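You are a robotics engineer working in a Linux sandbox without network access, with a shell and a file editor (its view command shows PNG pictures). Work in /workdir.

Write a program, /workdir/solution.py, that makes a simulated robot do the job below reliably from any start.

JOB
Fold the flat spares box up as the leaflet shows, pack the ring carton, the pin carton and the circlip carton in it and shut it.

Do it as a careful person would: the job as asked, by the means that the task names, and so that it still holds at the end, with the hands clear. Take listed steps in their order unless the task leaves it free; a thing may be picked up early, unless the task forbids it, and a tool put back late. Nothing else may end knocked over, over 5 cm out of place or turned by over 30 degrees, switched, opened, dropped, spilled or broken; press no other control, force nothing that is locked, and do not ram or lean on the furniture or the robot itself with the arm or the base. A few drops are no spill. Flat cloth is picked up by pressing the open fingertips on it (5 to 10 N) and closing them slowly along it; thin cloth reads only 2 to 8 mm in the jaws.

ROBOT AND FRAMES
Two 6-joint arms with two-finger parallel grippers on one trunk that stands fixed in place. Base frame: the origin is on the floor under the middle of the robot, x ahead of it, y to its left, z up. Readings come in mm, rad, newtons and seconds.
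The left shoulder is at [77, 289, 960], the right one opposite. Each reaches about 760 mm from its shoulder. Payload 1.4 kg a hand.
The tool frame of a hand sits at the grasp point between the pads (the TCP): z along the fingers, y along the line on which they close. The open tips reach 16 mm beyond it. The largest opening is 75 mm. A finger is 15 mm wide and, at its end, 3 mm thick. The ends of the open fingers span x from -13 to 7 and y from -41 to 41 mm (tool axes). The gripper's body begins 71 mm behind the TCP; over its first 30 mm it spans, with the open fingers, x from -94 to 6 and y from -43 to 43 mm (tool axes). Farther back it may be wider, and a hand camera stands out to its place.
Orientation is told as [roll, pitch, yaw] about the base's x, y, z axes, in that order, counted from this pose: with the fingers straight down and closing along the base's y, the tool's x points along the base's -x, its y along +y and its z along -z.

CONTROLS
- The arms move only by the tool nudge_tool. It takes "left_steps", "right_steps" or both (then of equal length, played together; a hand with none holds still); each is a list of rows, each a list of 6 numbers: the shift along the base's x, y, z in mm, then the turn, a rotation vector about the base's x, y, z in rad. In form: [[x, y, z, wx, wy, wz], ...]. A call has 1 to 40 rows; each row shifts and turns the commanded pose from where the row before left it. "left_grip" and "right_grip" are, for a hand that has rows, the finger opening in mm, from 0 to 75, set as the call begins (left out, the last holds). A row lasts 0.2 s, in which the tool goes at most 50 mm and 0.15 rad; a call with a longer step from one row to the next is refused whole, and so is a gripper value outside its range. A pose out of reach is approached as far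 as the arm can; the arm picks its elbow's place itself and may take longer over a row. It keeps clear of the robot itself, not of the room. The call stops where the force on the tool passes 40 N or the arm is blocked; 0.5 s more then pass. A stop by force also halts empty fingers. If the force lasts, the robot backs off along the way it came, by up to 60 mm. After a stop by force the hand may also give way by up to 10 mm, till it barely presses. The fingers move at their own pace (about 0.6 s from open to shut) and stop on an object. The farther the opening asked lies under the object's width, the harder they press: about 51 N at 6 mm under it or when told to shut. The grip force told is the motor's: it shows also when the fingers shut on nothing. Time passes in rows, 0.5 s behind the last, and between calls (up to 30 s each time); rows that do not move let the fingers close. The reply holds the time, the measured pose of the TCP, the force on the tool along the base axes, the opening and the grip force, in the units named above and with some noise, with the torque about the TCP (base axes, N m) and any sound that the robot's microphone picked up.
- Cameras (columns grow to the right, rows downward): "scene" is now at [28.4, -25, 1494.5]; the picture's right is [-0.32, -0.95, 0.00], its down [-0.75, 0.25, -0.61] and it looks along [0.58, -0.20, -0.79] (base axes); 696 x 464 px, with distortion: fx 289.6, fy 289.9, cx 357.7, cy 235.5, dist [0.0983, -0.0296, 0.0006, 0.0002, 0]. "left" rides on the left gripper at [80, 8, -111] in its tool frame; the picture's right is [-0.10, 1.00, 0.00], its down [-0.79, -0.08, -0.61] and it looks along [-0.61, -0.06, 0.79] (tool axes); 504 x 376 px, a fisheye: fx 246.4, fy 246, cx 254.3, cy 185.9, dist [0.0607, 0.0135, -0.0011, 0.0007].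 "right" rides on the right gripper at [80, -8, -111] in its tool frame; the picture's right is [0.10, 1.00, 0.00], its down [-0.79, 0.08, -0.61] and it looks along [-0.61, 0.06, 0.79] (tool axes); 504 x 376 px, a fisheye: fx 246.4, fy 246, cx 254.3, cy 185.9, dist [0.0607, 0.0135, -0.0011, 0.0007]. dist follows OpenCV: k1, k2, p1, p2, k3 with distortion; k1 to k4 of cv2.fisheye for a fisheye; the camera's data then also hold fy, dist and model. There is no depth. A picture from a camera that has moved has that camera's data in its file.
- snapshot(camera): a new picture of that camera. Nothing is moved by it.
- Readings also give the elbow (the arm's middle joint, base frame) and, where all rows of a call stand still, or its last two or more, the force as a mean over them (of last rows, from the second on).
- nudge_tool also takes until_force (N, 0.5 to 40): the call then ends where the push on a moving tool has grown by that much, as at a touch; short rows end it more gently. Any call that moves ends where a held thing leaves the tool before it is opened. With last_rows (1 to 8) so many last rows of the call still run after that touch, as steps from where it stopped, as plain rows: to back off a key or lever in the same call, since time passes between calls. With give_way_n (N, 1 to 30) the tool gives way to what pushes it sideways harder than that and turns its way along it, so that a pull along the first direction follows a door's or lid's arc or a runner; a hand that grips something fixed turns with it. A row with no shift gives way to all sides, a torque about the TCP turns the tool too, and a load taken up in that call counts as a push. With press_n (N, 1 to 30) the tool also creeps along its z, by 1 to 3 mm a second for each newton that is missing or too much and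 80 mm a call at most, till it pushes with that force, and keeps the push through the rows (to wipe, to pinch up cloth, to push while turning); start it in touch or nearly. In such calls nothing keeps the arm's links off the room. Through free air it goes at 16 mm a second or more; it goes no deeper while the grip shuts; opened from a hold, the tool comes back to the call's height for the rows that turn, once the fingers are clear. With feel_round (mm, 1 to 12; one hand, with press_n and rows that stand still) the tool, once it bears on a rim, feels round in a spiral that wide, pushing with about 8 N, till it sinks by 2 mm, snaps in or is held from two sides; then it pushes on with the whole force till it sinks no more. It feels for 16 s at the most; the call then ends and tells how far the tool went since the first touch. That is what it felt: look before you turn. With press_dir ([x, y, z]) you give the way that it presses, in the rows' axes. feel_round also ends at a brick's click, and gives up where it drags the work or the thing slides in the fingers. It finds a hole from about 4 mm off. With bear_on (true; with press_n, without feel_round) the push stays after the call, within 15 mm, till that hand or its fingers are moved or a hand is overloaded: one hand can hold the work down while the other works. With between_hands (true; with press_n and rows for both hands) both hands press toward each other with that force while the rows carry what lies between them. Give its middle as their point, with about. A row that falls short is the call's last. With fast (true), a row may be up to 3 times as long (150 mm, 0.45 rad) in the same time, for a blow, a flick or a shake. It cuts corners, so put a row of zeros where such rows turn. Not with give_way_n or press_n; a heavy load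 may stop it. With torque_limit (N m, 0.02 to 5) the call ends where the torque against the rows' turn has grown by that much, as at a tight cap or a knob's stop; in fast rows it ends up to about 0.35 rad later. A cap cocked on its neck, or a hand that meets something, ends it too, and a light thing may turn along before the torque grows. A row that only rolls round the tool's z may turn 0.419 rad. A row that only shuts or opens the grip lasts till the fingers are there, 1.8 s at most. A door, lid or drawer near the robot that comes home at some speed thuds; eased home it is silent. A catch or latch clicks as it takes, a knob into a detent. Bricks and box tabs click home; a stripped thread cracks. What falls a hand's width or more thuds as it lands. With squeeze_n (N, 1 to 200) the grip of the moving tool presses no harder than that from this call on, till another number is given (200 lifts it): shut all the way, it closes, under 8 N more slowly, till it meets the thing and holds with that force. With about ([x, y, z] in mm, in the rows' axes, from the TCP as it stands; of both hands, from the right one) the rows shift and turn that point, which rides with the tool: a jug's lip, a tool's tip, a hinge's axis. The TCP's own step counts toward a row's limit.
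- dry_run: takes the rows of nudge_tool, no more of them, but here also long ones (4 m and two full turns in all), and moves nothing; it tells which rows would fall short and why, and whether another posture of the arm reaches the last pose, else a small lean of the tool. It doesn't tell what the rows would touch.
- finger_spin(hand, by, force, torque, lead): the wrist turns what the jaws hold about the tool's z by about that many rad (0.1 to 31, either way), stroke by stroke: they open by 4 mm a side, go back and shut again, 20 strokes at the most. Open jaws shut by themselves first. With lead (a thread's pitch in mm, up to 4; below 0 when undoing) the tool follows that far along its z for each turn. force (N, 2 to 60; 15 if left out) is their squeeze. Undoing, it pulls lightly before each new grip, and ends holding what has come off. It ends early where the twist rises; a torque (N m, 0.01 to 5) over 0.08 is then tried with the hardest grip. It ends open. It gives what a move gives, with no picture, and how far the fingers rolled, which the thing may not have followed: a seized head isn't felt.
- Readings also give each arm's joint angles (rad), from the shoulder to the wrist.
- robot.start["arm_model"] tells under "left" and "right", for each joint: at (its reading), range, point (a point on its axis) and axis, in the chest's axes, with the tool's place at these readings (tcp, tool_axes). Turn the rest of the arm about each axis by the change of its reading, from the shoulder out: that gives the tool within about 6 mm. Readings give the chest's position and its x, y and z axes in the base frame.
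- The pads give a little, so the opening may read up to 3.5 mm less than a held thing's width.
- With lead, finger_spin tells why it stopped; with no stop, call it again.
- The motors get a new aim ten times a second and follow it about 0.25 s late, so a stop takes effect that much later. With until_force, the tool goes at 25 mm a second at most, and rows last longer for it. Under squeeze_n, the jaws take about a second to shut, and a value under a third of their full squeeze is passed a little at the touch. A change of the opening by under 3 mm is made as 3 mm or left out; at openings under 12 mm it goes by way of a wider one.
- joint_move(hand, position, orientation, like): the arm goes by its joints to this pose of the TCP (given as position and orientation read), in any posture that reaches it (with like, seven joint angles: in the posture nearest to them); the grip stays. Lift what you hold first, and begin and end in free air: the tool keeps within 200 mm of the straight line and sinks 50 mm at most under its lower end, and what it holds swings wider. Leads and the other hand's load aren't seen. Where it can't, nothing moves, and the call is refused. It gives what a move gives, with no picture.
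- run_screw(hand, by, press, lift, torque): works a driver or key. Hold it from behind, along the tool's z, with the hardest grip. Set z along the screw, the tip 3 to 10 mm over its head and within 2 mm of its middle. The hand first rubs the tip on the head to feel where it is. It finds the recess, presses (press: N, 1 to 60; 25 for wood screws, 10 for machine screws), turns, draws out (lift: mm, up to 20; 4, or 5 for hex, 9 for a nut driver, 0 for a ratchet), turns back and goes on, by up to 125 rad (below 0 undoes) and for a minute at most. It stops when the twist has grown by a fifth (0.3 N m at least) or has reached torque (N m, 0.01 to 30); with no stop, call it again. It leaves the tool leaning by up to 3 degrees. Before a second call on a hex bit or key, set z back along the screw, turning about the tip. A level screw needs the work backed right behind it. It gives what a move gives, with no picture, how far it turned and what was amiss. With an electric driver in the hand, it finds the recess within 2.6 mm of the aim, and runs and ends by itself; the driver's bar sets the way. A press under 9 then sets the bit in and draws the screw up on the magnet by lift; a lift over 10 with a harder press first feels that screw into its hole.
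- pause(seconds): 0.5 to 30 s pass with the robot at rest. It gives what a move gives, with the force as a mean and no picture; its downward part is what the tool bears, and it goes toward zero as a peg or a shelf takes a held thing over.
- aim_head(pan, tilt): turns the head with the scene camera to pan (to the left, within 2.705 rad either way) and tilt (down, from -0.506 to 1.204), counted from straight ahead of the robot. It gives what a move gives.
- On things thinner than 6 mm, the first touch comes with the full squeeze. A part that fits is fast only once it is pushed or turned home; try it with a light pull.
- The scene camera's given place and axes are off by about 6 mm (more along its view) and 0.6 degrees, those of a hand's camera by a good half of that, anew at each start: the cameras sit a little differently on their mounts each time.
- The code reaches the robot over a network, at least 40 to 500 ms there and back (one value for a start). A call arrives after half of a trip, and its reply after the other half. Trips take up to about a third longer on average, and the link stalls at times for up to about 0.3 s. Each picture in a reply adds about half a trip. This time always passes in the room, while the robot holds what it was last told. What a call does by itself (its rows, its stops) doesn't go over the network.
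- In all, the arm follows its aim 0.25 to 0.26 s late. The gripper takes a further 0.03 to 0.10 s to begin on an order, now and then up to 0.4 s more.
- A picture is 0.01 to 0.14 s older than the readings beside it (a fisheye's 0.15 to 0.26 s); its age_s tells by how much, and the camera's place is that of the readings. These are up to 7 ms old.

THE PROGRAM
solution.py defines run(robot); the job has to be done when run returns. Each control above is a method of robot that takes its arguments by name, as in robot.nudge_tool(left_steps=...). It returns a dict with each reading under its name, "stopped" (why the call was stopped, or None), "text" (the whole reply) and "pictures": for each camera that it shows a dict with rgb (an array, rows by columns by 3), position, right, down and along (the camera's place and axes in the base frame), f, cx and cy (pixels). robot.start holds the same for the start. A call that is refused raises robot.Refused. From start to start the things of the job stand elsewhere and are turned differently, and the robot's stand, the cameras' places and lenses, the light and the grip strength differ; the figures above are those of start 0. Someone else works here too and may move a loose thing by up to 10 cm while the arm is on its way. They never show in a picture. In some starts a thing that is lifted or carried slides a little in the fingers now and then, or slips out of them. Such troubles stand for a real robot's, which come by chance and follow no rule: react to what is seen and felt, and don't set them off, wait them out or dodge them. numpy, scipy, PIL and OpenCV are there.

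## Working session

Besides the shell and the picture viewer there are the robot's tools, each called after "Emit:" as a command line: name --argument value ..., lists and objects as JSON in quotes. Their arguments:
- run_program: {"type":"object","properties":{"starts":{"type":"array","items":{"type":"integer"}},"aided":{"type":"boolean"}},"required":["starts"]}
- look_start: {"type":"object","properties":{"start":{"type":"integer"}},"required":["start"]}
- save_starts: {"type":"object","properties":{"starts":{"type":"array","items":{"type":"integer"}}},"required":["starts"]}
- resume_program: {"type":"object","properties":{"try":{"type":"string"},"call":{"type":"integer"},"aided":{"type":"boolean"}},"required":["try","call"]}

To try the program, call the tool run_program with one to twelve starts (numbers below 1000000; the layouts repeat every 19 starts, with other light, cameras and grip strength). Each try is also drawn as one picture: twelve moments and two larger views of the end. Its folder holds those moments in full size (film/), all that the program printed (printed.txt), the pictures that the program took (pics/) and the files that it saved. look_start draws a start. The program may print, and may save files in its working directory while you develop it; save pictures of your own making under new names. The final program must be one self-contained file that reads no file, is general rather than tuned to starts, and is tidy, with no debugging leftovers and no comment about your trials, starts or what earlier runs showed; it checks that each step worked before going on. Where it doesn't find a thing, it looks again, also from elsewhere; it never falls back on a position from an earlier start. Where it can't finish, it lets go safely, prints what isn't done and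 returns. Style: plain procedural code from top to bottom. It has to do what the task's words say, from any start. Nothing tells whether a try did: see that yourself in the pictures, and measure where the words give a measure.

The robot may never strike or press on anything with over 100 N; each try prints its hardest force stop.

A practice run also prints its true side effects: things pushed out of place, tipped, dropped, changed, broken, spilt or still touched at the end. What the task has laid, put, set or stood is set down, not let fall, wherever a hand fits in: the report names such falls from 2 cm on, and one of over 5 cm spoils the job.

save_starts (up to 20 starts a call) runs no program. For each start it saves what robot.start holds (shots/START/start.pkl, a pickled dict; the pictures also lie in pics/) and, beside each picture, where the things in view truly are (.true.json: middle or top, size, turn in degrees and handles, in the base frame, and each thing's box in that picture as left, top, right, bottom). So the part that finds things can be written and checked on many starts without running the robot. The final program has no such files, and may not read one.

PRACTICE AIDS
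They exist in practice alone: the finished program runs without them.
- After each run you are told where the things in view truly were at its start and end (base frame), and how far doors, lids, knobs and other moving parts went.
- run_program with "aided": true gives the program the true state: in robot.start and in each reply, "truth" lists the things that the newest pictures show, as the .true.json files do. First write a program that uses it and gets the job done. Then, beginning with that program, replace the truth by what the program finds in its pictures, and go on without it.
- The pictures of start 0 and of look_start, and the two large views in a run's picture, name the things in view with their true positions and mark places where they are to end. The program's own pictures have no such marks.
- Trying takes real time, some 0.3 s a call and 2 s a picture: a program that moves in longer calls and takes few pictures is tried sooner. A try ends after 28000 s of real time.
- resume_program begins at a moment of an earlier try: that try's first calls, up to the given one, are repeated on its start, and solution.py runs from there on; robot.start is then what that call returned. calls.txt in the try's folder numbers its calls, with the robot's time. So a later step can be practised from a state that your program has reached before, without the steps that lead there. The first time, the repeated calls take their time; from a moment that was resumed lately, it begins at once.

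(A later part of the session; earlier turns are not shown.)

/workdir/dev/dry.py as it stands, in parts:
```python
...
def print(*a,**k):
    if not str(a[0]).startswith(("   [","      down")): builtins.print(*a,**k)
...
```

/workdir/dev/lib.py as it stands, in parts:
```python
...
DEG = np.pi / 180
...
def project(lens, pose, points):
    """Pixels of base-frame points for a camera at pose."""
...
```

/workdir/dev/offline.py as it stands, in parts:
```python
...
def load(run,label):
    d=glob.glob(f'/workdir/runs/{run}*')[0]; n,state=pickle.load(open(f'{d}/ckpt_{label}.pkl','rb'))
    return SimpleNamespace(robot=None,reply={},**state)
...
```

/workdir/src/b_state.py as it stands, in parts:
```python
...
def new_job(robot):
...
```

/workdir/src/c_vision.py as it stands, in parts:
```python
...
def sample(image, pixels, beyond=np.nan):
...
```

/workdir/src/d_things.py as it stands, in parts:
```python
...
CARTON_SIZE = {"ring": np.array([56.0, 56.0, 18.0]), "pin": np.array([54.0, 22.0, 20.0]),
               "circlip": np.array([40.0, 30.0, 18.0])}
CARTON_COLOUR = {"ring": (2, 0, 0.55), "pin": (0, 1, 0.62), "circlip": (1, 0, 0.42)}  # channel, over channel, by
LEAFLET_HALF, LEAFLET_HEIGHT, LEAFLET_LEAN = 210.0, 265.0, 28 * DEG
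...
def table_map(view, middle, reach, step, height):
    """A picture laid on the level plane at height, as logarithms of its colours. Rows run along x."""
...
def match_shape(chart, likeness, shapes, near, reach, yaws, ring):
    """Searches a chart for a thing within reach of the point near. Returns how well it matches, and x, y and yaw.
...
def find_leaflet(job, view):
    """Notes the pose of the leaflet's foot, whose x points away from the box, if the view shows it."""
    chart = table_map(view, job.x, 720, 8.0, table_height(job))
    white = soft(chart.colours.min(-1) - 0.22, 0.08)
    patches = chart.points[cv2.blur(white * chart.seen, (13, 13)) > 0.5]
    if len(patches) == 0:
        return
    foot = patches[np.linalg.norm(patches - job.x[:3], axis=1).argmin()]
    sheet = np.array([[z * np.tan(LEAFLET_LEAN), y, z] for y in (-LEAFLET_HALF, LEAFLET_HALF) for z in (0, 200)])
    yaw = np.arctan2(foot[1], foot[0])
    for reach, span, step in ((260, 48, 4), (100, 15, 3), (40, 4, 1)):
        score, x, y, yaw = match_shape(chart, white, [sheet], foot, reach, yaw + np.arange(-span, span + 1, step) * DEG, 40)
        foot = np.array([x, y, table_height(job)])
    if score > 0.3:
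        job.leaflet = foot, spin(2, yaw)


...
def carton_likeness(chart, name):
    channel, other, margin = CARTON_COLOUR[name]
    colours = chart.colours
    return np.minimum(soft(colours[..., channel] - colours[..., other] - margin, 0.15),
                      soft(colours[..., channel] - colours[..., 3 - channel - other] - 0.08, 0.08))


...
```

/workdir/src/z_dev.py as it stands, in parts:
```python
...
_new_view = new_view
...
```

View /workdir/pics/m.png

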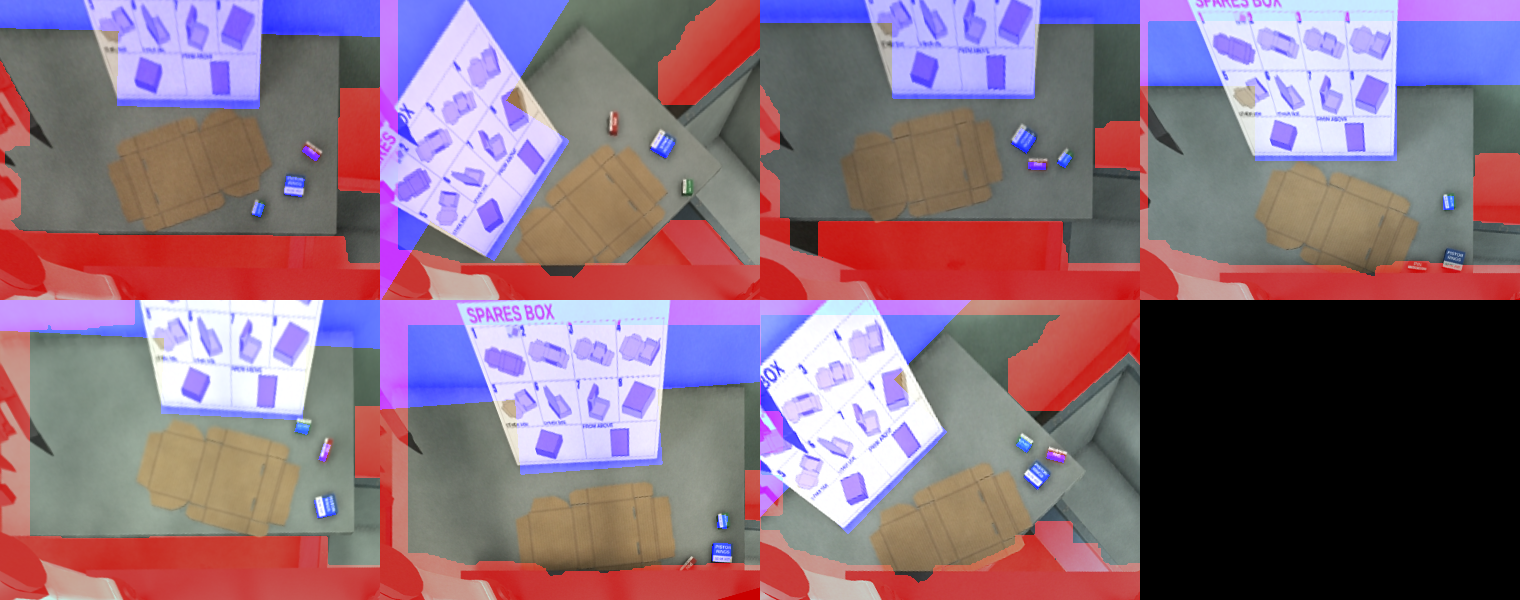

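```bash
cd /workdir; python3 - <<'E'
s=open('src/d_things.py').read()
s=s.replace('''    sheet = np.array([[z * np.tan(LEAFLET_LEAN), y, z] for y in (-LEAFLET_HALF, LEAFLET_HALF) for z in (0, 200)])
    yaw = np.arctan2(foot[1], foot[0])
    for reach, span, step in ((260, 48, 4), (100, 15, 3), (40, 4, 1)):
        score, x, y, yaw = match_shape(chart, white, [sheet], foot, reach, yaw + np.arange(-span, span + 1, step) * DEG, 40)
''','''    yaw = np.arctan2(foot[1], foot[0])
    for height, reach, span, step in ((200, 260, 48, 4), (200, 100, 15, 3), (40, 40, 6, 1)):
        sheet = np.array([[z * np.tan(LEAFLET_LEAN), y, z] for y in (-LEAFLET_HALF, LEAFLET_HALF) for z in (0, height)])
        yaws = yaw + np.arange(-span, span + 1, step) * DEG
        score, x, y, yaw = match_shape(chart, white, [sheet], foot, reach, yaws, 10 + height / 7)
''')
s=s.replace("job.x, 720, 8.0,","job.x, 720, 6.0,").replace("(13, 13)) > 0.5]","(17, 17)) > 0.5]")
open('src/d_things.py','w').write(s)
E
./build.py a1; python3 /tmp/t.py | grep leaf; cat > /tmp/t2.py <<'E'
exec(open('/workdir/dev/offline.py').read())
for s in range(19):
    st=pickle.load(open(f'/workdir/shots/{s}/start.pkl','rb')); job=new_job(SimpleNamespace(start=st)); view=_new_view(job,'scene',st['pictures']['scene'])
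    T={t['name']:t for t in json.load(open(glob.glob(f'/workdir/shots/{s}/**/*scene.true.json',recursive=True)[0]))['things']}
    out=''
    for n in CARTON_SIZE:
        t=T.get(n+' carton')
        if not t: continue
        ch=table_map(view,np.array(t['centre']),540,2.0,754); c=ch.colours[250:290,250:290].reshape(-1,3); a,b,m=CARTON_COLOUR[n]
        d=c[:,a]-c[:,b]; k=np.argsort(-d)[:80]; out+=' %s %.2f %.2f seen %.1f;'%(n,np.median(d[k]),np.median(c[k,a]-c[k,3-a-b]),ch.seen[250:290,250:290].mean())
    rgb=np.log(st['pictures']['scene']['rgb']+6.0); ch=table_map(view,np.array([450,-150,0.]),300,4.0,740); p=sample(rgb.astype(np.float32),project(view.picture,view.camera,ch.points))[ch.seen]
    print(s,out,(np.nanmedian(p,0)*100).round())
E
python3 /tmp/t2.py
```

```text
UNDEFINED find_blank in locate_blank
3 box 0.95 475 235 -160 [465.0, 247.0, 741.0] -160.0 leaflet [805.  188.5 740. ] -89.07870797594936 None None 0.4 s
5 box 0.78 385 75 40 [367.0, 73.0, 741.0] 40.0 leaflet [462.3 400.9 740. ] -33.69038367862555 [443.0, 395.0, 873.0] -34.0 0.4 s
7 box 0.93 510 205 12 [509.0, 208.0, 741.0] 13.0 leaflet [816. 140. 740.] -89.43205489578203 None None 0.4 s
8 box 0.78 315 105 -20 [317.0, 106.0, 741.0] -22.0 leaflet [633.  201.1 740. ] -89.93350770241568 [634.0, 200.0, 873.0] -90.0 0.4 s
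12 box 0.92 455 40 -16 [449.0, 51.0, 741.0] -15.0 leaflet [767.   49.1 740. ] -91.73416743163155 None None 0.4 s
14 box 0.70 305 45 8 [301.0, 43.0, 741.0] 7.0 leaflet [616.8 134.7 740. ] -86.61010138179152 None None 0.4 s
18 box 0.74 335 125 24 [338.0, 138.0, 741.0] 24.0 leaflet [530.8 418.9 740. ] -46.615285405483064 [532.0, 430.0, 873.0] -46.0 0.4 s
0  ring 0.71 0.46 seen 0.3; pin 0.41 0.42 seen 0.1; circlip 0.39 0.27 seen 1.0; [482. 480. 461.]
1  ring 0.62 0.38 seen 0.0; pin 0.83 0.87 seen 1.0; circlip 0.33 0.23 seen 0.8; [478. 482. 469.]
2  ring 0.60 0.39 seen 1.0; pin 0.86 0.92 seen 0.9; circlip 0.36 0.27 seen 1.0; [466. 463. 443.]
3  ring 0.67 0.43 seen 1.0; pin 0.94 0.98 seen 1.0; circlip 0.47 0.30 seen 1.0; [458. 458. 437.]
4  ring 0.87 0.54 seen 1.0; pin 0.84 0.88 seen 1.0; circlip 0.41 0.29 seen 1.0; [497. 496. 480.]
5  ring 0.37 0.29 seen 0.3; pin 0.77 0.82 seen 1.0; circlip 0.37 0.27 seen 0.3; [496. 484. 455.]
6  ring 0.75 0.49 seen 1.0; pin 0.92 0.98 seen 0.6; circlip 0.43 0.33 seen 1.0; [458. 460. 445.]
7  ring 0.80 0.50 seen 1.0; pin 0.86 0.90 seen 1.0; circlip 0.45 0.30 seen 1.0; [455. 462. 450.]
8  ring 0.72 0.45 seen 0.7; pin 0.80 0.85 seen 0.4; circlip 0.45 0.29 seen 1.0; [472. 476. 467.]
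9  ring 0.63 0.42 seen 0.0; pin 0.67 0.68 seen 0.4; circlip 0.46 0.20 seen 0.4; [488. 495. 482.]
10  ring 0.83 0.51 seen 1.0; pin 0.63 0.70 seen 0.3; circlip 0.56 0.36 seen 1.0; [489. 488. 470.]
11  ring 0.85 0.51 seen 1.0; pin 0.86 0.91 seen 1.0; circlip 0.43 0.32 seen 0.5; [473. 473. 462.]
12  ring 0.70 0.44 seen 1.0; pin 0.69 0.73 seen 0.8; circlip 0.51 0.30 seen 1.0; [494. 498. 477.]
13  ring 0.78 0.48 seen 1.0; pin 0.80 0.86 seen 1.0; circlip 0.34 0.25 seen 1.0; [476. 474. 461.]
14  ring 0.73 0.46 seen 0.9; pin 0.64 0.69 seen 0.4; circlip 0.41 0.31 seen 1.0; [483. 485. 470.]
15  ring 0.73 0.46 seen 1.0; pin 0.93 0.97 seen 0.8; circlip 0.41 0.28 seen 1.0; [487. 486. 472.]
16  ring 0.75 0.48 seen 1.0; pin 0.87 0.91 seen 1.0; circlip 0.39 0.29 seen 0.7; [480. 482. 463.]
17  ring 0.82 0.51 seen 1.0; pin 0.44 0.45 seen 0.1; circlip 0.42 0.30 seen 0.9; [473. 474. 461.]
18  ring 0.67 0.43 seen 0.8; pin 0.75 0.79 seen 0.0; circlip 0.53 0.33 seen 1.0; [492. 491. 483.]
```

```bash
cd /workdir; sed -i 's/^CARTON_COLOUR = .*/CARTON_COLOUR = {"ring": (2, 0, 0.35), "pin": (0, 1, 0.45), "circlip": (1, 0, 0.22)}  # channel, over channel, by/; s/- margin, 0.15),/- margin, 0.1),/' src/d_things.py; ./build.py a1; python3 /tmp/t.py | grep -v leaf | tr '\n' ' ' | sed 's/array//g; s/  */ /g'; echo; for f in x9 y1 y2 y3; do echo "#### $f"; cat dev/$f.py; done; grep -n -A8 'def backears' dev/y5.py; ./p 043 200 | tail -30; ./p 044 200 | tail -22
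```

```text
UNDEFINED find_blank in locate_blank
 ring True (([ 9., -11., 0.]), 0) pin True (([ 9., -12., 0.]), -2) circlip True (([ 9., -9., 0.]), -2) ring True (([14., 6., 0.]), 2) pin True (([15., 5., 0.]), 3) circlip True (([15., 5., 0.]), -6) ring True (([4., 2., 0.]), 1) pin True (([3., 2., 0.]), -3) circlip True (([3., 1., 0.]), 1) ring True (([-5., 1., 0.]), -2) pin False circlip True (([-4., 0., 0.]), 0) ring True (([ 11., -13., 0.]), 0) pin True (([ 10., -10., 0.]), 2) circlip True (([10., -9., 0.]), 0) ring True (([6., 5., 0.]), 4) pin False circlip True (([2., 5., 0.]), 1) ring False pin True (([ -1., -11., 0.]), 1) circlip True (([ -3., -12., 0.]), -1) 
#### x9
def dry(job,hand,poses):
    p,m=chain(hand,job.arms[hand].aim)[:2]; rows=[]
    for a,b in poses: rows.append([*(a-p),*turn_between(m,b)]); p,m=a,b
    return job.robot._r.dry_run(**{hand+'_steps':np.round(rows,5).tolist()})['text']
def probe(job):
    rnd=np.random.default_rng(1); out=[]
    swing(job,{h:park_pose(h) for h in HANDS},{h:75 for h in HANDS})
    hand='right'
    swing(job,{hand:(np.array([380,-50,860.]),hand_rotation(.6,0))})
    while len(out)<500:
        tip=rnd.uniform([150,-250,740],[320,220,860]); t=bearing(hand,tip)
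        rot=hand_rotation(t+rnd.uniform(-1.9,1.9),rnd.uniform(0,.9),t+rnd.uniform(-1.5,1.5)); pos=tip-rot@TIP
        q,room=solve_joints(hand,pos,rot)
        if room<.08: continue
        g=shelf_gaps(arm_balls(hand,q,pos,rot,75)).min()
        if not -20<g<45: continue
        if solve_joints(hand,pos+[110,0,0],rot)[1]<.05: continue
        out.append((hand,q,dry(job,hand,[(pos+[110,0,0],rot),(pos,rot)]),None))
    for k in range(4):
        rot=hand_rotation(-.5+(-1.3,0,1.3,.3)[k],(.2,.5,.3,0)[k]); swing(job,{hand:park_pose(hand)}); swing(job,{'left':at_tip([400,100,800],rot)},{'left':0})
        lb=aimed_balls('left',job.arms['left'].aim,np.zeros(3),0)[0]; n=len(out)
        swing(job,{hand:(np.array([380,-200,860.]),hand_rotation(.4,0))})
        while len(out)<n+90:
            tip=rnd.uniform([260,-100,780],[540,160,860]); t=bearing(hand,tip)
            rot=hand_rotation(t+rnd.uniform(-1.9,1.9),rnd.uniform(0,.9),t+rnd.uniform(-1.5,1.5)); pos=tip-rot@TIP
            q,room=solve_joints(hand,pos,rot)
            if room<.08: continue
            b=arm_balls(hand,q,pos,rot,75)
            if shelf_gaps(b).min()<50 or not -15<arms_gap(b,lb)<50 or solve_joints(hand,pos+[0,-130,0],rot)[1]<.05: continue
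            out.append((hand,q,dry(job,hand,[(pos+[0,-130,0],rot),(pos,rot)]),job.arms['left'].aim.copy()))
    pickle.dump(out,open('dry.pkl','wb'))
    for o in out[:8]: print(o[2][:300])
DEV_STEPS=[('probe',probe)]
#### y1
exec(open('/workdir/dev/x4.py').read()) if False else None
def brute(job):
    p=job.plan; here=tipbox(job,p.hand,p.tip); print(here)
    for F in (12,16,20,25):
        here=tipbox(job,p.hand,p.tip)
        go(job,p,[0,here[1],here[2]-2],[0,0,-F])
    for k in range(3):
        for dv,fv in ((-8,-6),(8,4)):
            here=tipbox(job,p.hand,p.tip)
            go(job,p,[0,here[1]+dv,here[2]-2],[0,fv,-22])
DEV_STEPS=[('brute',brute)]
#### y2
def snap(job,*names):
    for n in names: take_picture(job,n)
def hardfold(job):
    known(job)
    for s in (1,-1):
        name='side'+TAG[s]; now=fold(job,name); fe,be='front ear'+TAG[s],'back ear'+TAG[s]
        K=lambda a,e:{name:a,fe:e*DEG,be:e*DEG}
        play_stroke(job,SimpleNamespace(panel=name,keys=[K(now,0),K(134*DEG,0),K(147*DEG,-6),K(160*DEG,-12)],pushes=[2,3.4,11,12],spots=[np.array([s*144.6,v]) for v in (0,-45,45)],outward=s*EX,depth=11,by_tip=0,stride=18,thrust=1,extra=5,back=.25,support='floor'))
def ears(job):
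    for end,sv in (('front',-1),('back',1)):
        for s in (-1,1):
            name=end+' ear'+TAG[s]; wall='side'+TAG[s]; top=142*DEG
            for k in range(2):
                w=fold(job,wall); now=fold(job,name)
                keys=[{name:now,wall:w},{name:max(30*DEG,now+10*DEG),wall:min(w,92*DEG)},{name:max(90*DEG,now+25*DEG),wall:min(w,91*DEG)},{name:top,wall:min(w,88*DEG)}]
                play_stroke(job,SimpleNamespace(panel=name,keys=keys,pushes=[.9,1.3,1.2,1],spots=[np.array([s*141,sv*(68.3+46)])],outward=s*EX,depth=30,by_tip=3,stride=24,thrust=0,extra=2,back=.4,support='floor'))
                if fold(job,name)>72*DEG: break
                top+=5*DEG
VERBOSE=True
DEV_STEPS=[('hard',hardfold),('ears',ears)]
#### y3
def rim(job):
    h='right'; rot=job.plan.rot; p=SimpleNamespace(hand=h,rot=rot,tip=lowest_point(rot))
    travel(job,h,at_tip(in_box(job,[0,-67,75]),rot,p.tip),0); glance(job,h)
    go(job,p,[0,-67,56],[0,0,0])
    for F in (2,6,12,20,28,0): go(job,p,[0,-67,50],[0,0,-F]); wait(job,1)
    go(job,p,[0,-67,90],[0,0,0]); glance(job,h)
DEV_STEPS=[('rim',rim)]
98:def backears(job):
99-    known(job)
100-    for s in (-1, 1):
101-        name = 'back ear' + TAG[s]; now = fold(job, name)
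102-        play_stroke(job, SimpleNamespace(panel=name, keys=[{name: now}, {name: 110 * DEG}, {name: 155 * DEG}], pushes=[.4, .9, 1], spots=[np.array([s * 141, 68.3 + 42])], outward=s * EX, depth=20, by_tip=0, stride=24, thrust=0, extra=1.2, back=.2, support='floor'))
103-def shift_box(job, x, y, yaw):
104-    park(job, 'left')
105-    options = []
106-    def stages(n): return [folded(job, dict(zip(('x', 'y', 'yaw'), p))) for p in np.linspace(job.x[[0, 1, 5]], [x, y, yaw], n)]
== 043_start4
--- finish at call 291, clock 642
     aim [  0. -46.   4.] F [ 0. -4. -5.] at [ -0.7 -45.6   3.6] s- 90 fe- 90 be- 76 s+ 90 be+ 78 fr 89 rim 95 in 64
     aim [  0. -46.   3.] F [ 0. -4. -4.] at [ -2.1 -46.6   1.4] s- 90 fe- 90 be- 76 s+ 90 be+ 78 fr 89 rim 95 in 64
   grip 30 36.5 1.1 [ -0.8 -59.9   2.2] s- 90 fe- 90 be- 75 s+ 90 be+ 78 fr 89 rim 95 in 60
   grip 0 23.5 15.0 [ -1.4 -58.7   0.2] s- 90 fe- 90 be- 75 s+ 90 be+ 78 fr 89 rim 90 in 72
   grip 0 8.6 18.4 [ -1.4 -66.4   0.2] s- 88 fe- 90 be- 75 s+ 88 be+ 78 fr 90 rim 71 in 109
   grip 0 8.6 32.3 [ -1.8 -66.    0.3] s- 88 fe- 90 be- 75 s+ 88 be+ 78 fr 90 rim 71 in 109
   grip 0 8.4 55.0 [ -1.7 -66.3   0.3] s- 88 fe- 90 be- 75 s+ 88 be+ 78 fr 90 rim 71 in 109
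 301 r 0.98/81 box 379 126 741.4 y0.8 (372 134 y2) s- 88 fe- 90 be- 75 s+ 88 be+ 78 fr 90 rim 75 in 104
 304 r 0.97/132 box 379 128 741.5 y0.7 (371 135 y2) s- 88 fe- 90 be- 75 s+ 88 be+ 78 fr 90 rim 75 in 104
--- end at call 307, clock 665
== 044_start4
--- rim at call 307, clock 665
 309 r 0.95/127 box 378 128 741.5 y0.7 (371 135 y2) s- 88 fe- 90 be- 75 s+ 88 fe+ 90 be+ 78 fr 90 rim 75 in 104
     aim [  0. -67.  56.] F [0. 0. 0.] at [  1.2 -68.4  55.4] s- 88 fe- 90 be- 75 s+ 88 fe+ 90 be+ 78 fr 90 rim 75 in 104
     aim [  0. -67.  50.] F [ 0. -0. -2.] at [  1.3 -67.7  51.7] s- 89 fe- 90 be- 75 s+ 89 fe+ 90 be+ 78 fr 90 rim 76 in 103
   [313] heard: click, click
     aim [  0. -67.  50.] F [-0. -0. -6.] at [  1.  -68.   49.9] s- 89 fe- 90 be- 75 s+ 89 fe+ 90 be+ 78 fr 90 rim 80 in 98
     aim [  0. -67.  50.] F [ -0.  -0. -12.] at [  1.3 -67.9  48.9] s- 89 fe- 90 be- 75 s+ 89 fe+ 90 be+ 78 fr 90 rim 80 in 98
     aim [  0. -67.  50.] F [ -0.  -0. -20.] at [  1.4 -67.5  48.3] s- 89 fe- 90 be- 75 s+ 89 fe+ 90 be+ 78 fr 90 rim 80 in 98
     aim [  0. -67.  50.] F [  0.  -0. -28.] at [ -0.  -68.7  45.1] s- 89 fe- 90 be- 75 s+ 89 fe+ 90 be+ 78 fr 90 rim 81 in 98
     aim [  0. -67.  50.] F [0. 0. 0.] at [  0.7 -68.4  54.4] s- 89 fe- 90 be- 75 s+ 89 fe+ 90 be+ 78 fr 90 rim 81 in 98
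     aim [  0. -67.  90.] F [0. 0. 0.] at [  1.5 -69.1  90.1] s- 89 fe- 90 be- 75 s+ 89 fe+ 90 be+ 78 fr 90 rim 81 in 98
 324 r 0.97/135 box 378 128 741.5 y0.4 (371 135 y2) s- 89 fe- 90 be- 75 s+ 89 fe+ 90 be+ 78 fr 90 rim 81 in 98
--- end at call 324, clock 689
```

```bash
cd /workdir; ./p 042 170 | tail -42; tail -25 runs/042*/solution.py 2>/dev/null | cut -c1-260; ls runs/042*; grep -n "def pump" -A14 dev/*.py | cut -c1-260 | head -40; grep -n "def finish" -A14 dev/*.py | cut -c1-260 | head -20
```

```text
== 042_start4
--- capture at call 280, clock 604
    press aim [  0. -32.  53.] F [  0.  -3. -14.] at [  6.5 -29.3  56.7] s- 76 fe- 127 be- 76 s+ 76 be+ 78 fr 97 rim 57 in 14
    [  6.7 -29.4  55.3] s- 78 fe- 129 be- 76 s+ 77 be+ 78 fr 96 rim 60 in 13
    [  6.6 -29.9  54.4] s- 78 fe- 130 be- 76 s+ 78 be+ 78 fr 96 rim 62 in 13
    ease aim [  0.  -35.   58.4] F [0. 0. 0.] at [  6.4 -32.5  64.4] s- 78 fe- 110 be- 76 s+ 77 be+ 78 fr 94 rim 56 in 7
         [  6.4 -32.6  64.6] s- 78 fe- 110 be- 76 s+ 77 be+ 78 fr 94 rim 56 in 7
    press aim [  0. -32.  53.] F [  0.  -3. -14.] at [  5.4 -36.1  49.9] s- 86 fe- 97 be- 76 s+ 86 be+ 78 fr 90 rim 75 in 12
    [  5.4 -39.5  44.4] s- 89 fe- 91 be- 76 s+ 90 be+ 78 fr 85 rim 89 in 12
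    [  5.5 -40.4  43.4] s- 89 fe- 90 be- 76 s+ 90 be+ 78 fr 84 rim 92 in 11
    ease aim [  0.  -35.   47.4] F [0. 0. 0.] at [  5.9 -38.1  52.1] s- 88 fe- 89 be- 76 s+ 88 be+ 78 fr 85 rim 83 in 6
         [  6.2 -37.9  53.1] s- 88 fe- 89 be- 76 s+ 88 be+ 78 fr 85 rim 81 in 6
    press aim [  0.  -32.   50.1] F [  0.  -3. -14.] at [  3.5 -43.6  20.4] s- 90 fe- 90 be- 76 s+ 90 be+ 78 fr 88 rim 98 in 53
--- finish at call 291, clock 642
     aim [  0.  -35.8  33.8] F [ 0.  -3.5 -6.1] at [ -2.9 -46.   10.4] s- 90 fe- 90 be- 76 s+ 90 be+ 78 fr 89 rim 95 in 60
     aim [  0.  -40.5  26.9] F [-0.  -4.9 -4.9] at [ -3.  -49.4  13.1] s- 90 fe- 90 be- 76 s+ 90 be+ 78 fr 89 rim 96 in 63
     aim [  0.  -46.8  21.4] F [ 0.  -6.1 -3.5] at [ -3.6 -48.5  13.1] s- 90 fe- 90 be- 76 s+ 90 be+ 78 fr 89 rim 96 in 63
   grip 50 50.2 1.4 [ -2.4 -66.9  22.9] s- 89 fe- 89 be- 75 s+ 89 be+ 78 fr 87 rim 87 in 51
   grip 35 35.5 0.4 [ -1.9 -61.1  27.3] s- 89 fe- 89 be- 75 s+ 89 be+ 78 fr 87 rim 87 in 52
   [297] stopped in row 4 (right hand): the held thing left the tool; the commanded pose is now the measured one
   grip 22 21.6 2.2 [ -1.1 -60.4  27.4] s- 89 fe- 90 be- 75 s+ 89 be+ 78 fr 88 rim 92 in 59
   grip 14 16.8 18.1 [ -1.7 -61.5  26.6] s- 90 fe- 90 be- 75 s+ 90 be+ 78 fr 89 rim 95 in 64
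   grip 0 16.8 26.4 [ -1.7 -61.5  26.6] s- 90 fe- 90 be- 75 s+ 90 be+ 78 fr 89 rim 95 in 65
 302 r 0.84/126 box 379 126 741.4 y1.9 (372 134 y2) s- 81 fe- 82 be- 75 s+ 76 be+ 78 fr 56 rim 56 in 36
 305 r 0.78/169 box 378 126 741.5 y0.5 (372 134 y2) s- 81 fe- 82 be- 75 s+ 76 be+ 78 fr 56 rim 56 in 36
--- end at call 308, clock 665
def snap(job,*names):
    for n in names: take_picture(job,n)


def capture(job):
    plan=job.plan; h=plan.hand; plan.f=box_pose(job.x)[1]@[0,-1,-10.]
    for k in range(6):
        p=tipbox(job,h,plan.tip); go(job,plan,[0,-32,min(p[2],56)-3],[0,-3,-14],label='press')
        for j in range(2):
            if tipbox(job,h,plan.tip)[2]<42: return
            wait(job,6); print('   ',tipbox(job,h,plan.tip),trs())
        p=tipbox(job,h,plan.tip); go(job,plan,[0,-35,p[2]+4],[0,0,0],label='ease'); wait(job,1); print('        ',tipbox(job,h,plan.tip),trs())
def finish(job):
    plan=job.plan; h=plan.hand
    for a in (30,45,60):
        a*=DEG; n=np.array([0,-np.sin(a),-np.cos(a)])
        go(job,plan,np.array([0,-64.5+32*np.cos(a),48.1-32*np.sin(a)])-2*n,n*7)
    p=tipbox(job,h,plan.tip)
    for g in (50,35,22,14,0):
        pos,rot=tool_pose(job,h); mid=in_box(job,[p[0],-68,16]); tip=plan.tip*[1,0,1]
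        follow(job,{h:line((pos,rot),at_tip(mid+box_pose(job.x)[1][:,1]*(-g/2+10 if g>20 else 0),plan.rot,tip),tip=tip,rows=4)},{h:g},rest=2,squeeze_n=30)
        print('   grip',g,job.reply[h+'_grip_width'],job.reply[h+'_grip_force'],tipbox(job,h,tip),trs())
    follow(job,{h:line(tool_pose(job,h),tool_pose(job,h),rows=3)},{h:40})
    stand_off(job,h,70); glance(job,h); park(job,'left'); glance(job,h); snap(job,'left','right','scene')
DEV_STEPS=[('capture',capture),('finish',finish)]
calls.txt
ckpt_capture.pkl
ckpt_end.pkl
ckpt_finish.pkl
film
film.png
log.pkl
out.txt
pics
printed.txt
solution.py
```

```bash
cd /workdir; tail -16 runs/043*/solution.py | cut -c1-260; tail -12 runs/041*/solution.py | cut -c1-260; ./p 041 150 | tail -22
```

```text
    print('   ',label,'aim',np.array(p,float),'F',B[1].T@f,'at',tipbox(job,h,plan.tip),trs())
def snap(job,*names):
    for n in names: take_picture(job,n)


def finish(job):
    plan=job.plan; h=plan.hand; plan.f=box_pose(job.x)[1]@[0,-3,-14.]
    go(job,plan,[0,-46,4],[0,-4,-5]); go(job,plan,[0,-46,3],[0,-4,-4])
    tip=plan.tip*[1,0,1]; B=box_pose(job.x)[1]
    for g,sq in ((30,20),(0,20),(0,30),(0,40),(0,200)):
        mid=in_box(job,[0,-68,3]); path=line(tool_pose(job,h),at_tip(mid,plan.rot,tip),tip=tip,rows=5)
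        follow(job,{h:path},{h:g},rest=3,pushes={h:-3*EZ},squeeze_n=sq)
        print('   grip',g,job.reply[h+'_grip_width'],job.reply[h+'_grip_force'],tipbox(job,h,tip),trs())
    follow(job,{h:line(tool_pose(job,h),tool_pose(job,h),rows=3)},{h:30})
    stand_off(job,h,70); glance(job,h); park(job,'left'); glance(job,h); snap(job,'left','right','scene')
DEV_STEPS=[('finish',finish)]
        wait(job,10); print('   ',tipbox(job,h,plan.tip),trs())
        if min(tr('s-'),tr('s+'))>90: break
    for F in (8,4,2,0,-2):
        p=tipbox(job,h,plan.tip); go(job,plan,p+[0,0,.5],[0,0,-F]); wait(job,2); print('        ',tipbox(job,h,plan.tip),trs())
        if max(tr('fe-'),tr('fe+'))<100: break
def finish(job):
    plan=job.plan; h=plan.hand
    for a in (0,15,30,45,60,75):
        a*=DEG; n=np.array([0,-np.sin(a),-np.cos(a)])
        go(job,plan,np.array([0,-64.5+32*np.cos(a),48.1-32*np.sin(a)])-2*n,n*7)
    snap(job,'left','right')
DEV_STEPS=[('capture',capture),('finish',finish)]
    [  7.  -27.2  54.5] s- 83 fe- 135 be- 76 s+ 83 fe+ 135 be+ 78 fr 94 rim 70 in 13
    [  6.7 -27.8  53.5] s- 85 fe- 136 be- 76 s+ 85 fe+ 136 be+ 78 fr 93 rim 74 in 13
    [  6.5 -28.4  52.1] s- 87 fe- 137 be- 76 s+ 87 fe+ 137 be+ 78 fr 92 rim 77 in 12
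    [  6.7 -28.6  50.5] s- 90 fe- 140 be- 76 s+ 90 fe+ 140 be+ 78 fr 92 rim 80 in 11
     aim [  6.7 -28.6  51. ] F [-0.  0. -8.] at [  6.8 -29.4  46.3] s- 90 fe- 140 be- 76 s+ 90 fe+ 140 be+ 78 fr 92 rim 81 in 10
         [  6.8 -29.4  46.4] s- 90 fe- 140 be- 76 s+ 90 fe+ 140 be+ 78 fr 92 rim 81 in 10
     aim [  6.8 -29.4  46.9] F [-0.  0. -4.] at [  7.  -30.2  47.4] s- 91 fe- 102 be- 76 s+ 89 fe+ 138 be+ 78 fr 91 rim 82 in 10
         [  6.9 -30.5  47.8] s- 91 fe- 91 be- 76 s+ 89 fe+ 137 be+ 78 fr 91 rim 82 in 10
     aim [  6.9 -30.5  48.3] F [-0.  0. -2.] at [  7.2 -30.6  48.8] s- 91 fe- 90 be- 76 s+ 88 fe+ 133 be+ 78 fr 90 rim 82 in 8
         [  7.2 -30.7  49.3] s- 90 fe- 90 be- 76 s+ 87 fe+ 131 be+ 78 fr 90 rim 81 in 8
     aim [  7.2 -30.7  49.8] F [0. 0. 0.] at [  7.8 -31.4  53.6] s- 90 fe- 90 be- 75 s+ 84 fe+ 118 be+ 78 fr 90 rim 76 in 7
         [  7.4 -31.2  54. ] s- 90 fe- 90 be- 75 s+ 83 fe+ 118 be+ 78 fr 90 rim 75 in 7
     aim [  7.4 -31.2  54.5] F [ 0. -0.  2.] at [  8.1 -33.8  63.3] s- 88 fe- 90 be- 75 s+ 80 fe+ 106 be+ 78 fr 90 rim 63 in 5
         [  7.8 -34.3  64.4] s- 88 fe- 90 be- 75 s+ 80 fe+ 105 be+ 78 fr 90 rim 62 in 4
--- finish at call 296, clock 680
     aim [  0.  -32.5  50.1] F [-0.  0. -7.] at [  6.1 -31.3  48.5] s- 89 fe- 90 be- 75 s+ 88 fe+ 106 be+ 78 fr 90 rim 81 in 9
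     aim [  0.  -33.1  41.7] F [ 0.  -1.8 -6.8] at [  6.5 -33.6  37.1] s- 90 fe- 90 be- 75 s+ 90 fe+ 93 be+ 78 fr 90 rim 97 in 12
     aim [  0.  -35.8  33.8] F [ 0.  -3.5 -6.1] at [  7.9 -36.   34.1] s- 90 fe- 90 be- 75 s+ 90 fe+ 92 be+ 78 fr 90 rim 98 in 15
     aim [  0.  -40.5  26.9] F [-0.  -4.9 -4.9] at [  8.5 -38.1  30.1] s- 90 fe- 90 be- 75 s+ 90 fe+ 90 be+ 78 fr 90 rim 98 in 22
     aim [  0.  -46.8  21.4] F [ 0.  -6.1 -3.5] at [  7.1 -50.4  17.7] s- 90 fe- 90 be- 75 s+ 90 fe+ 90 be+ 78 fr 90 rim 98 in 58
     aim [  0.  -54.3  17.7] F [-0.  -6.8 -1.8] at [  8.7 -52.5  18.5] s- 90 fe- 90 be- 75 s+ 90 fe+ 90 be+ 78 fr 90 rim 98 in 60
--- end at call 304, clock 690
```

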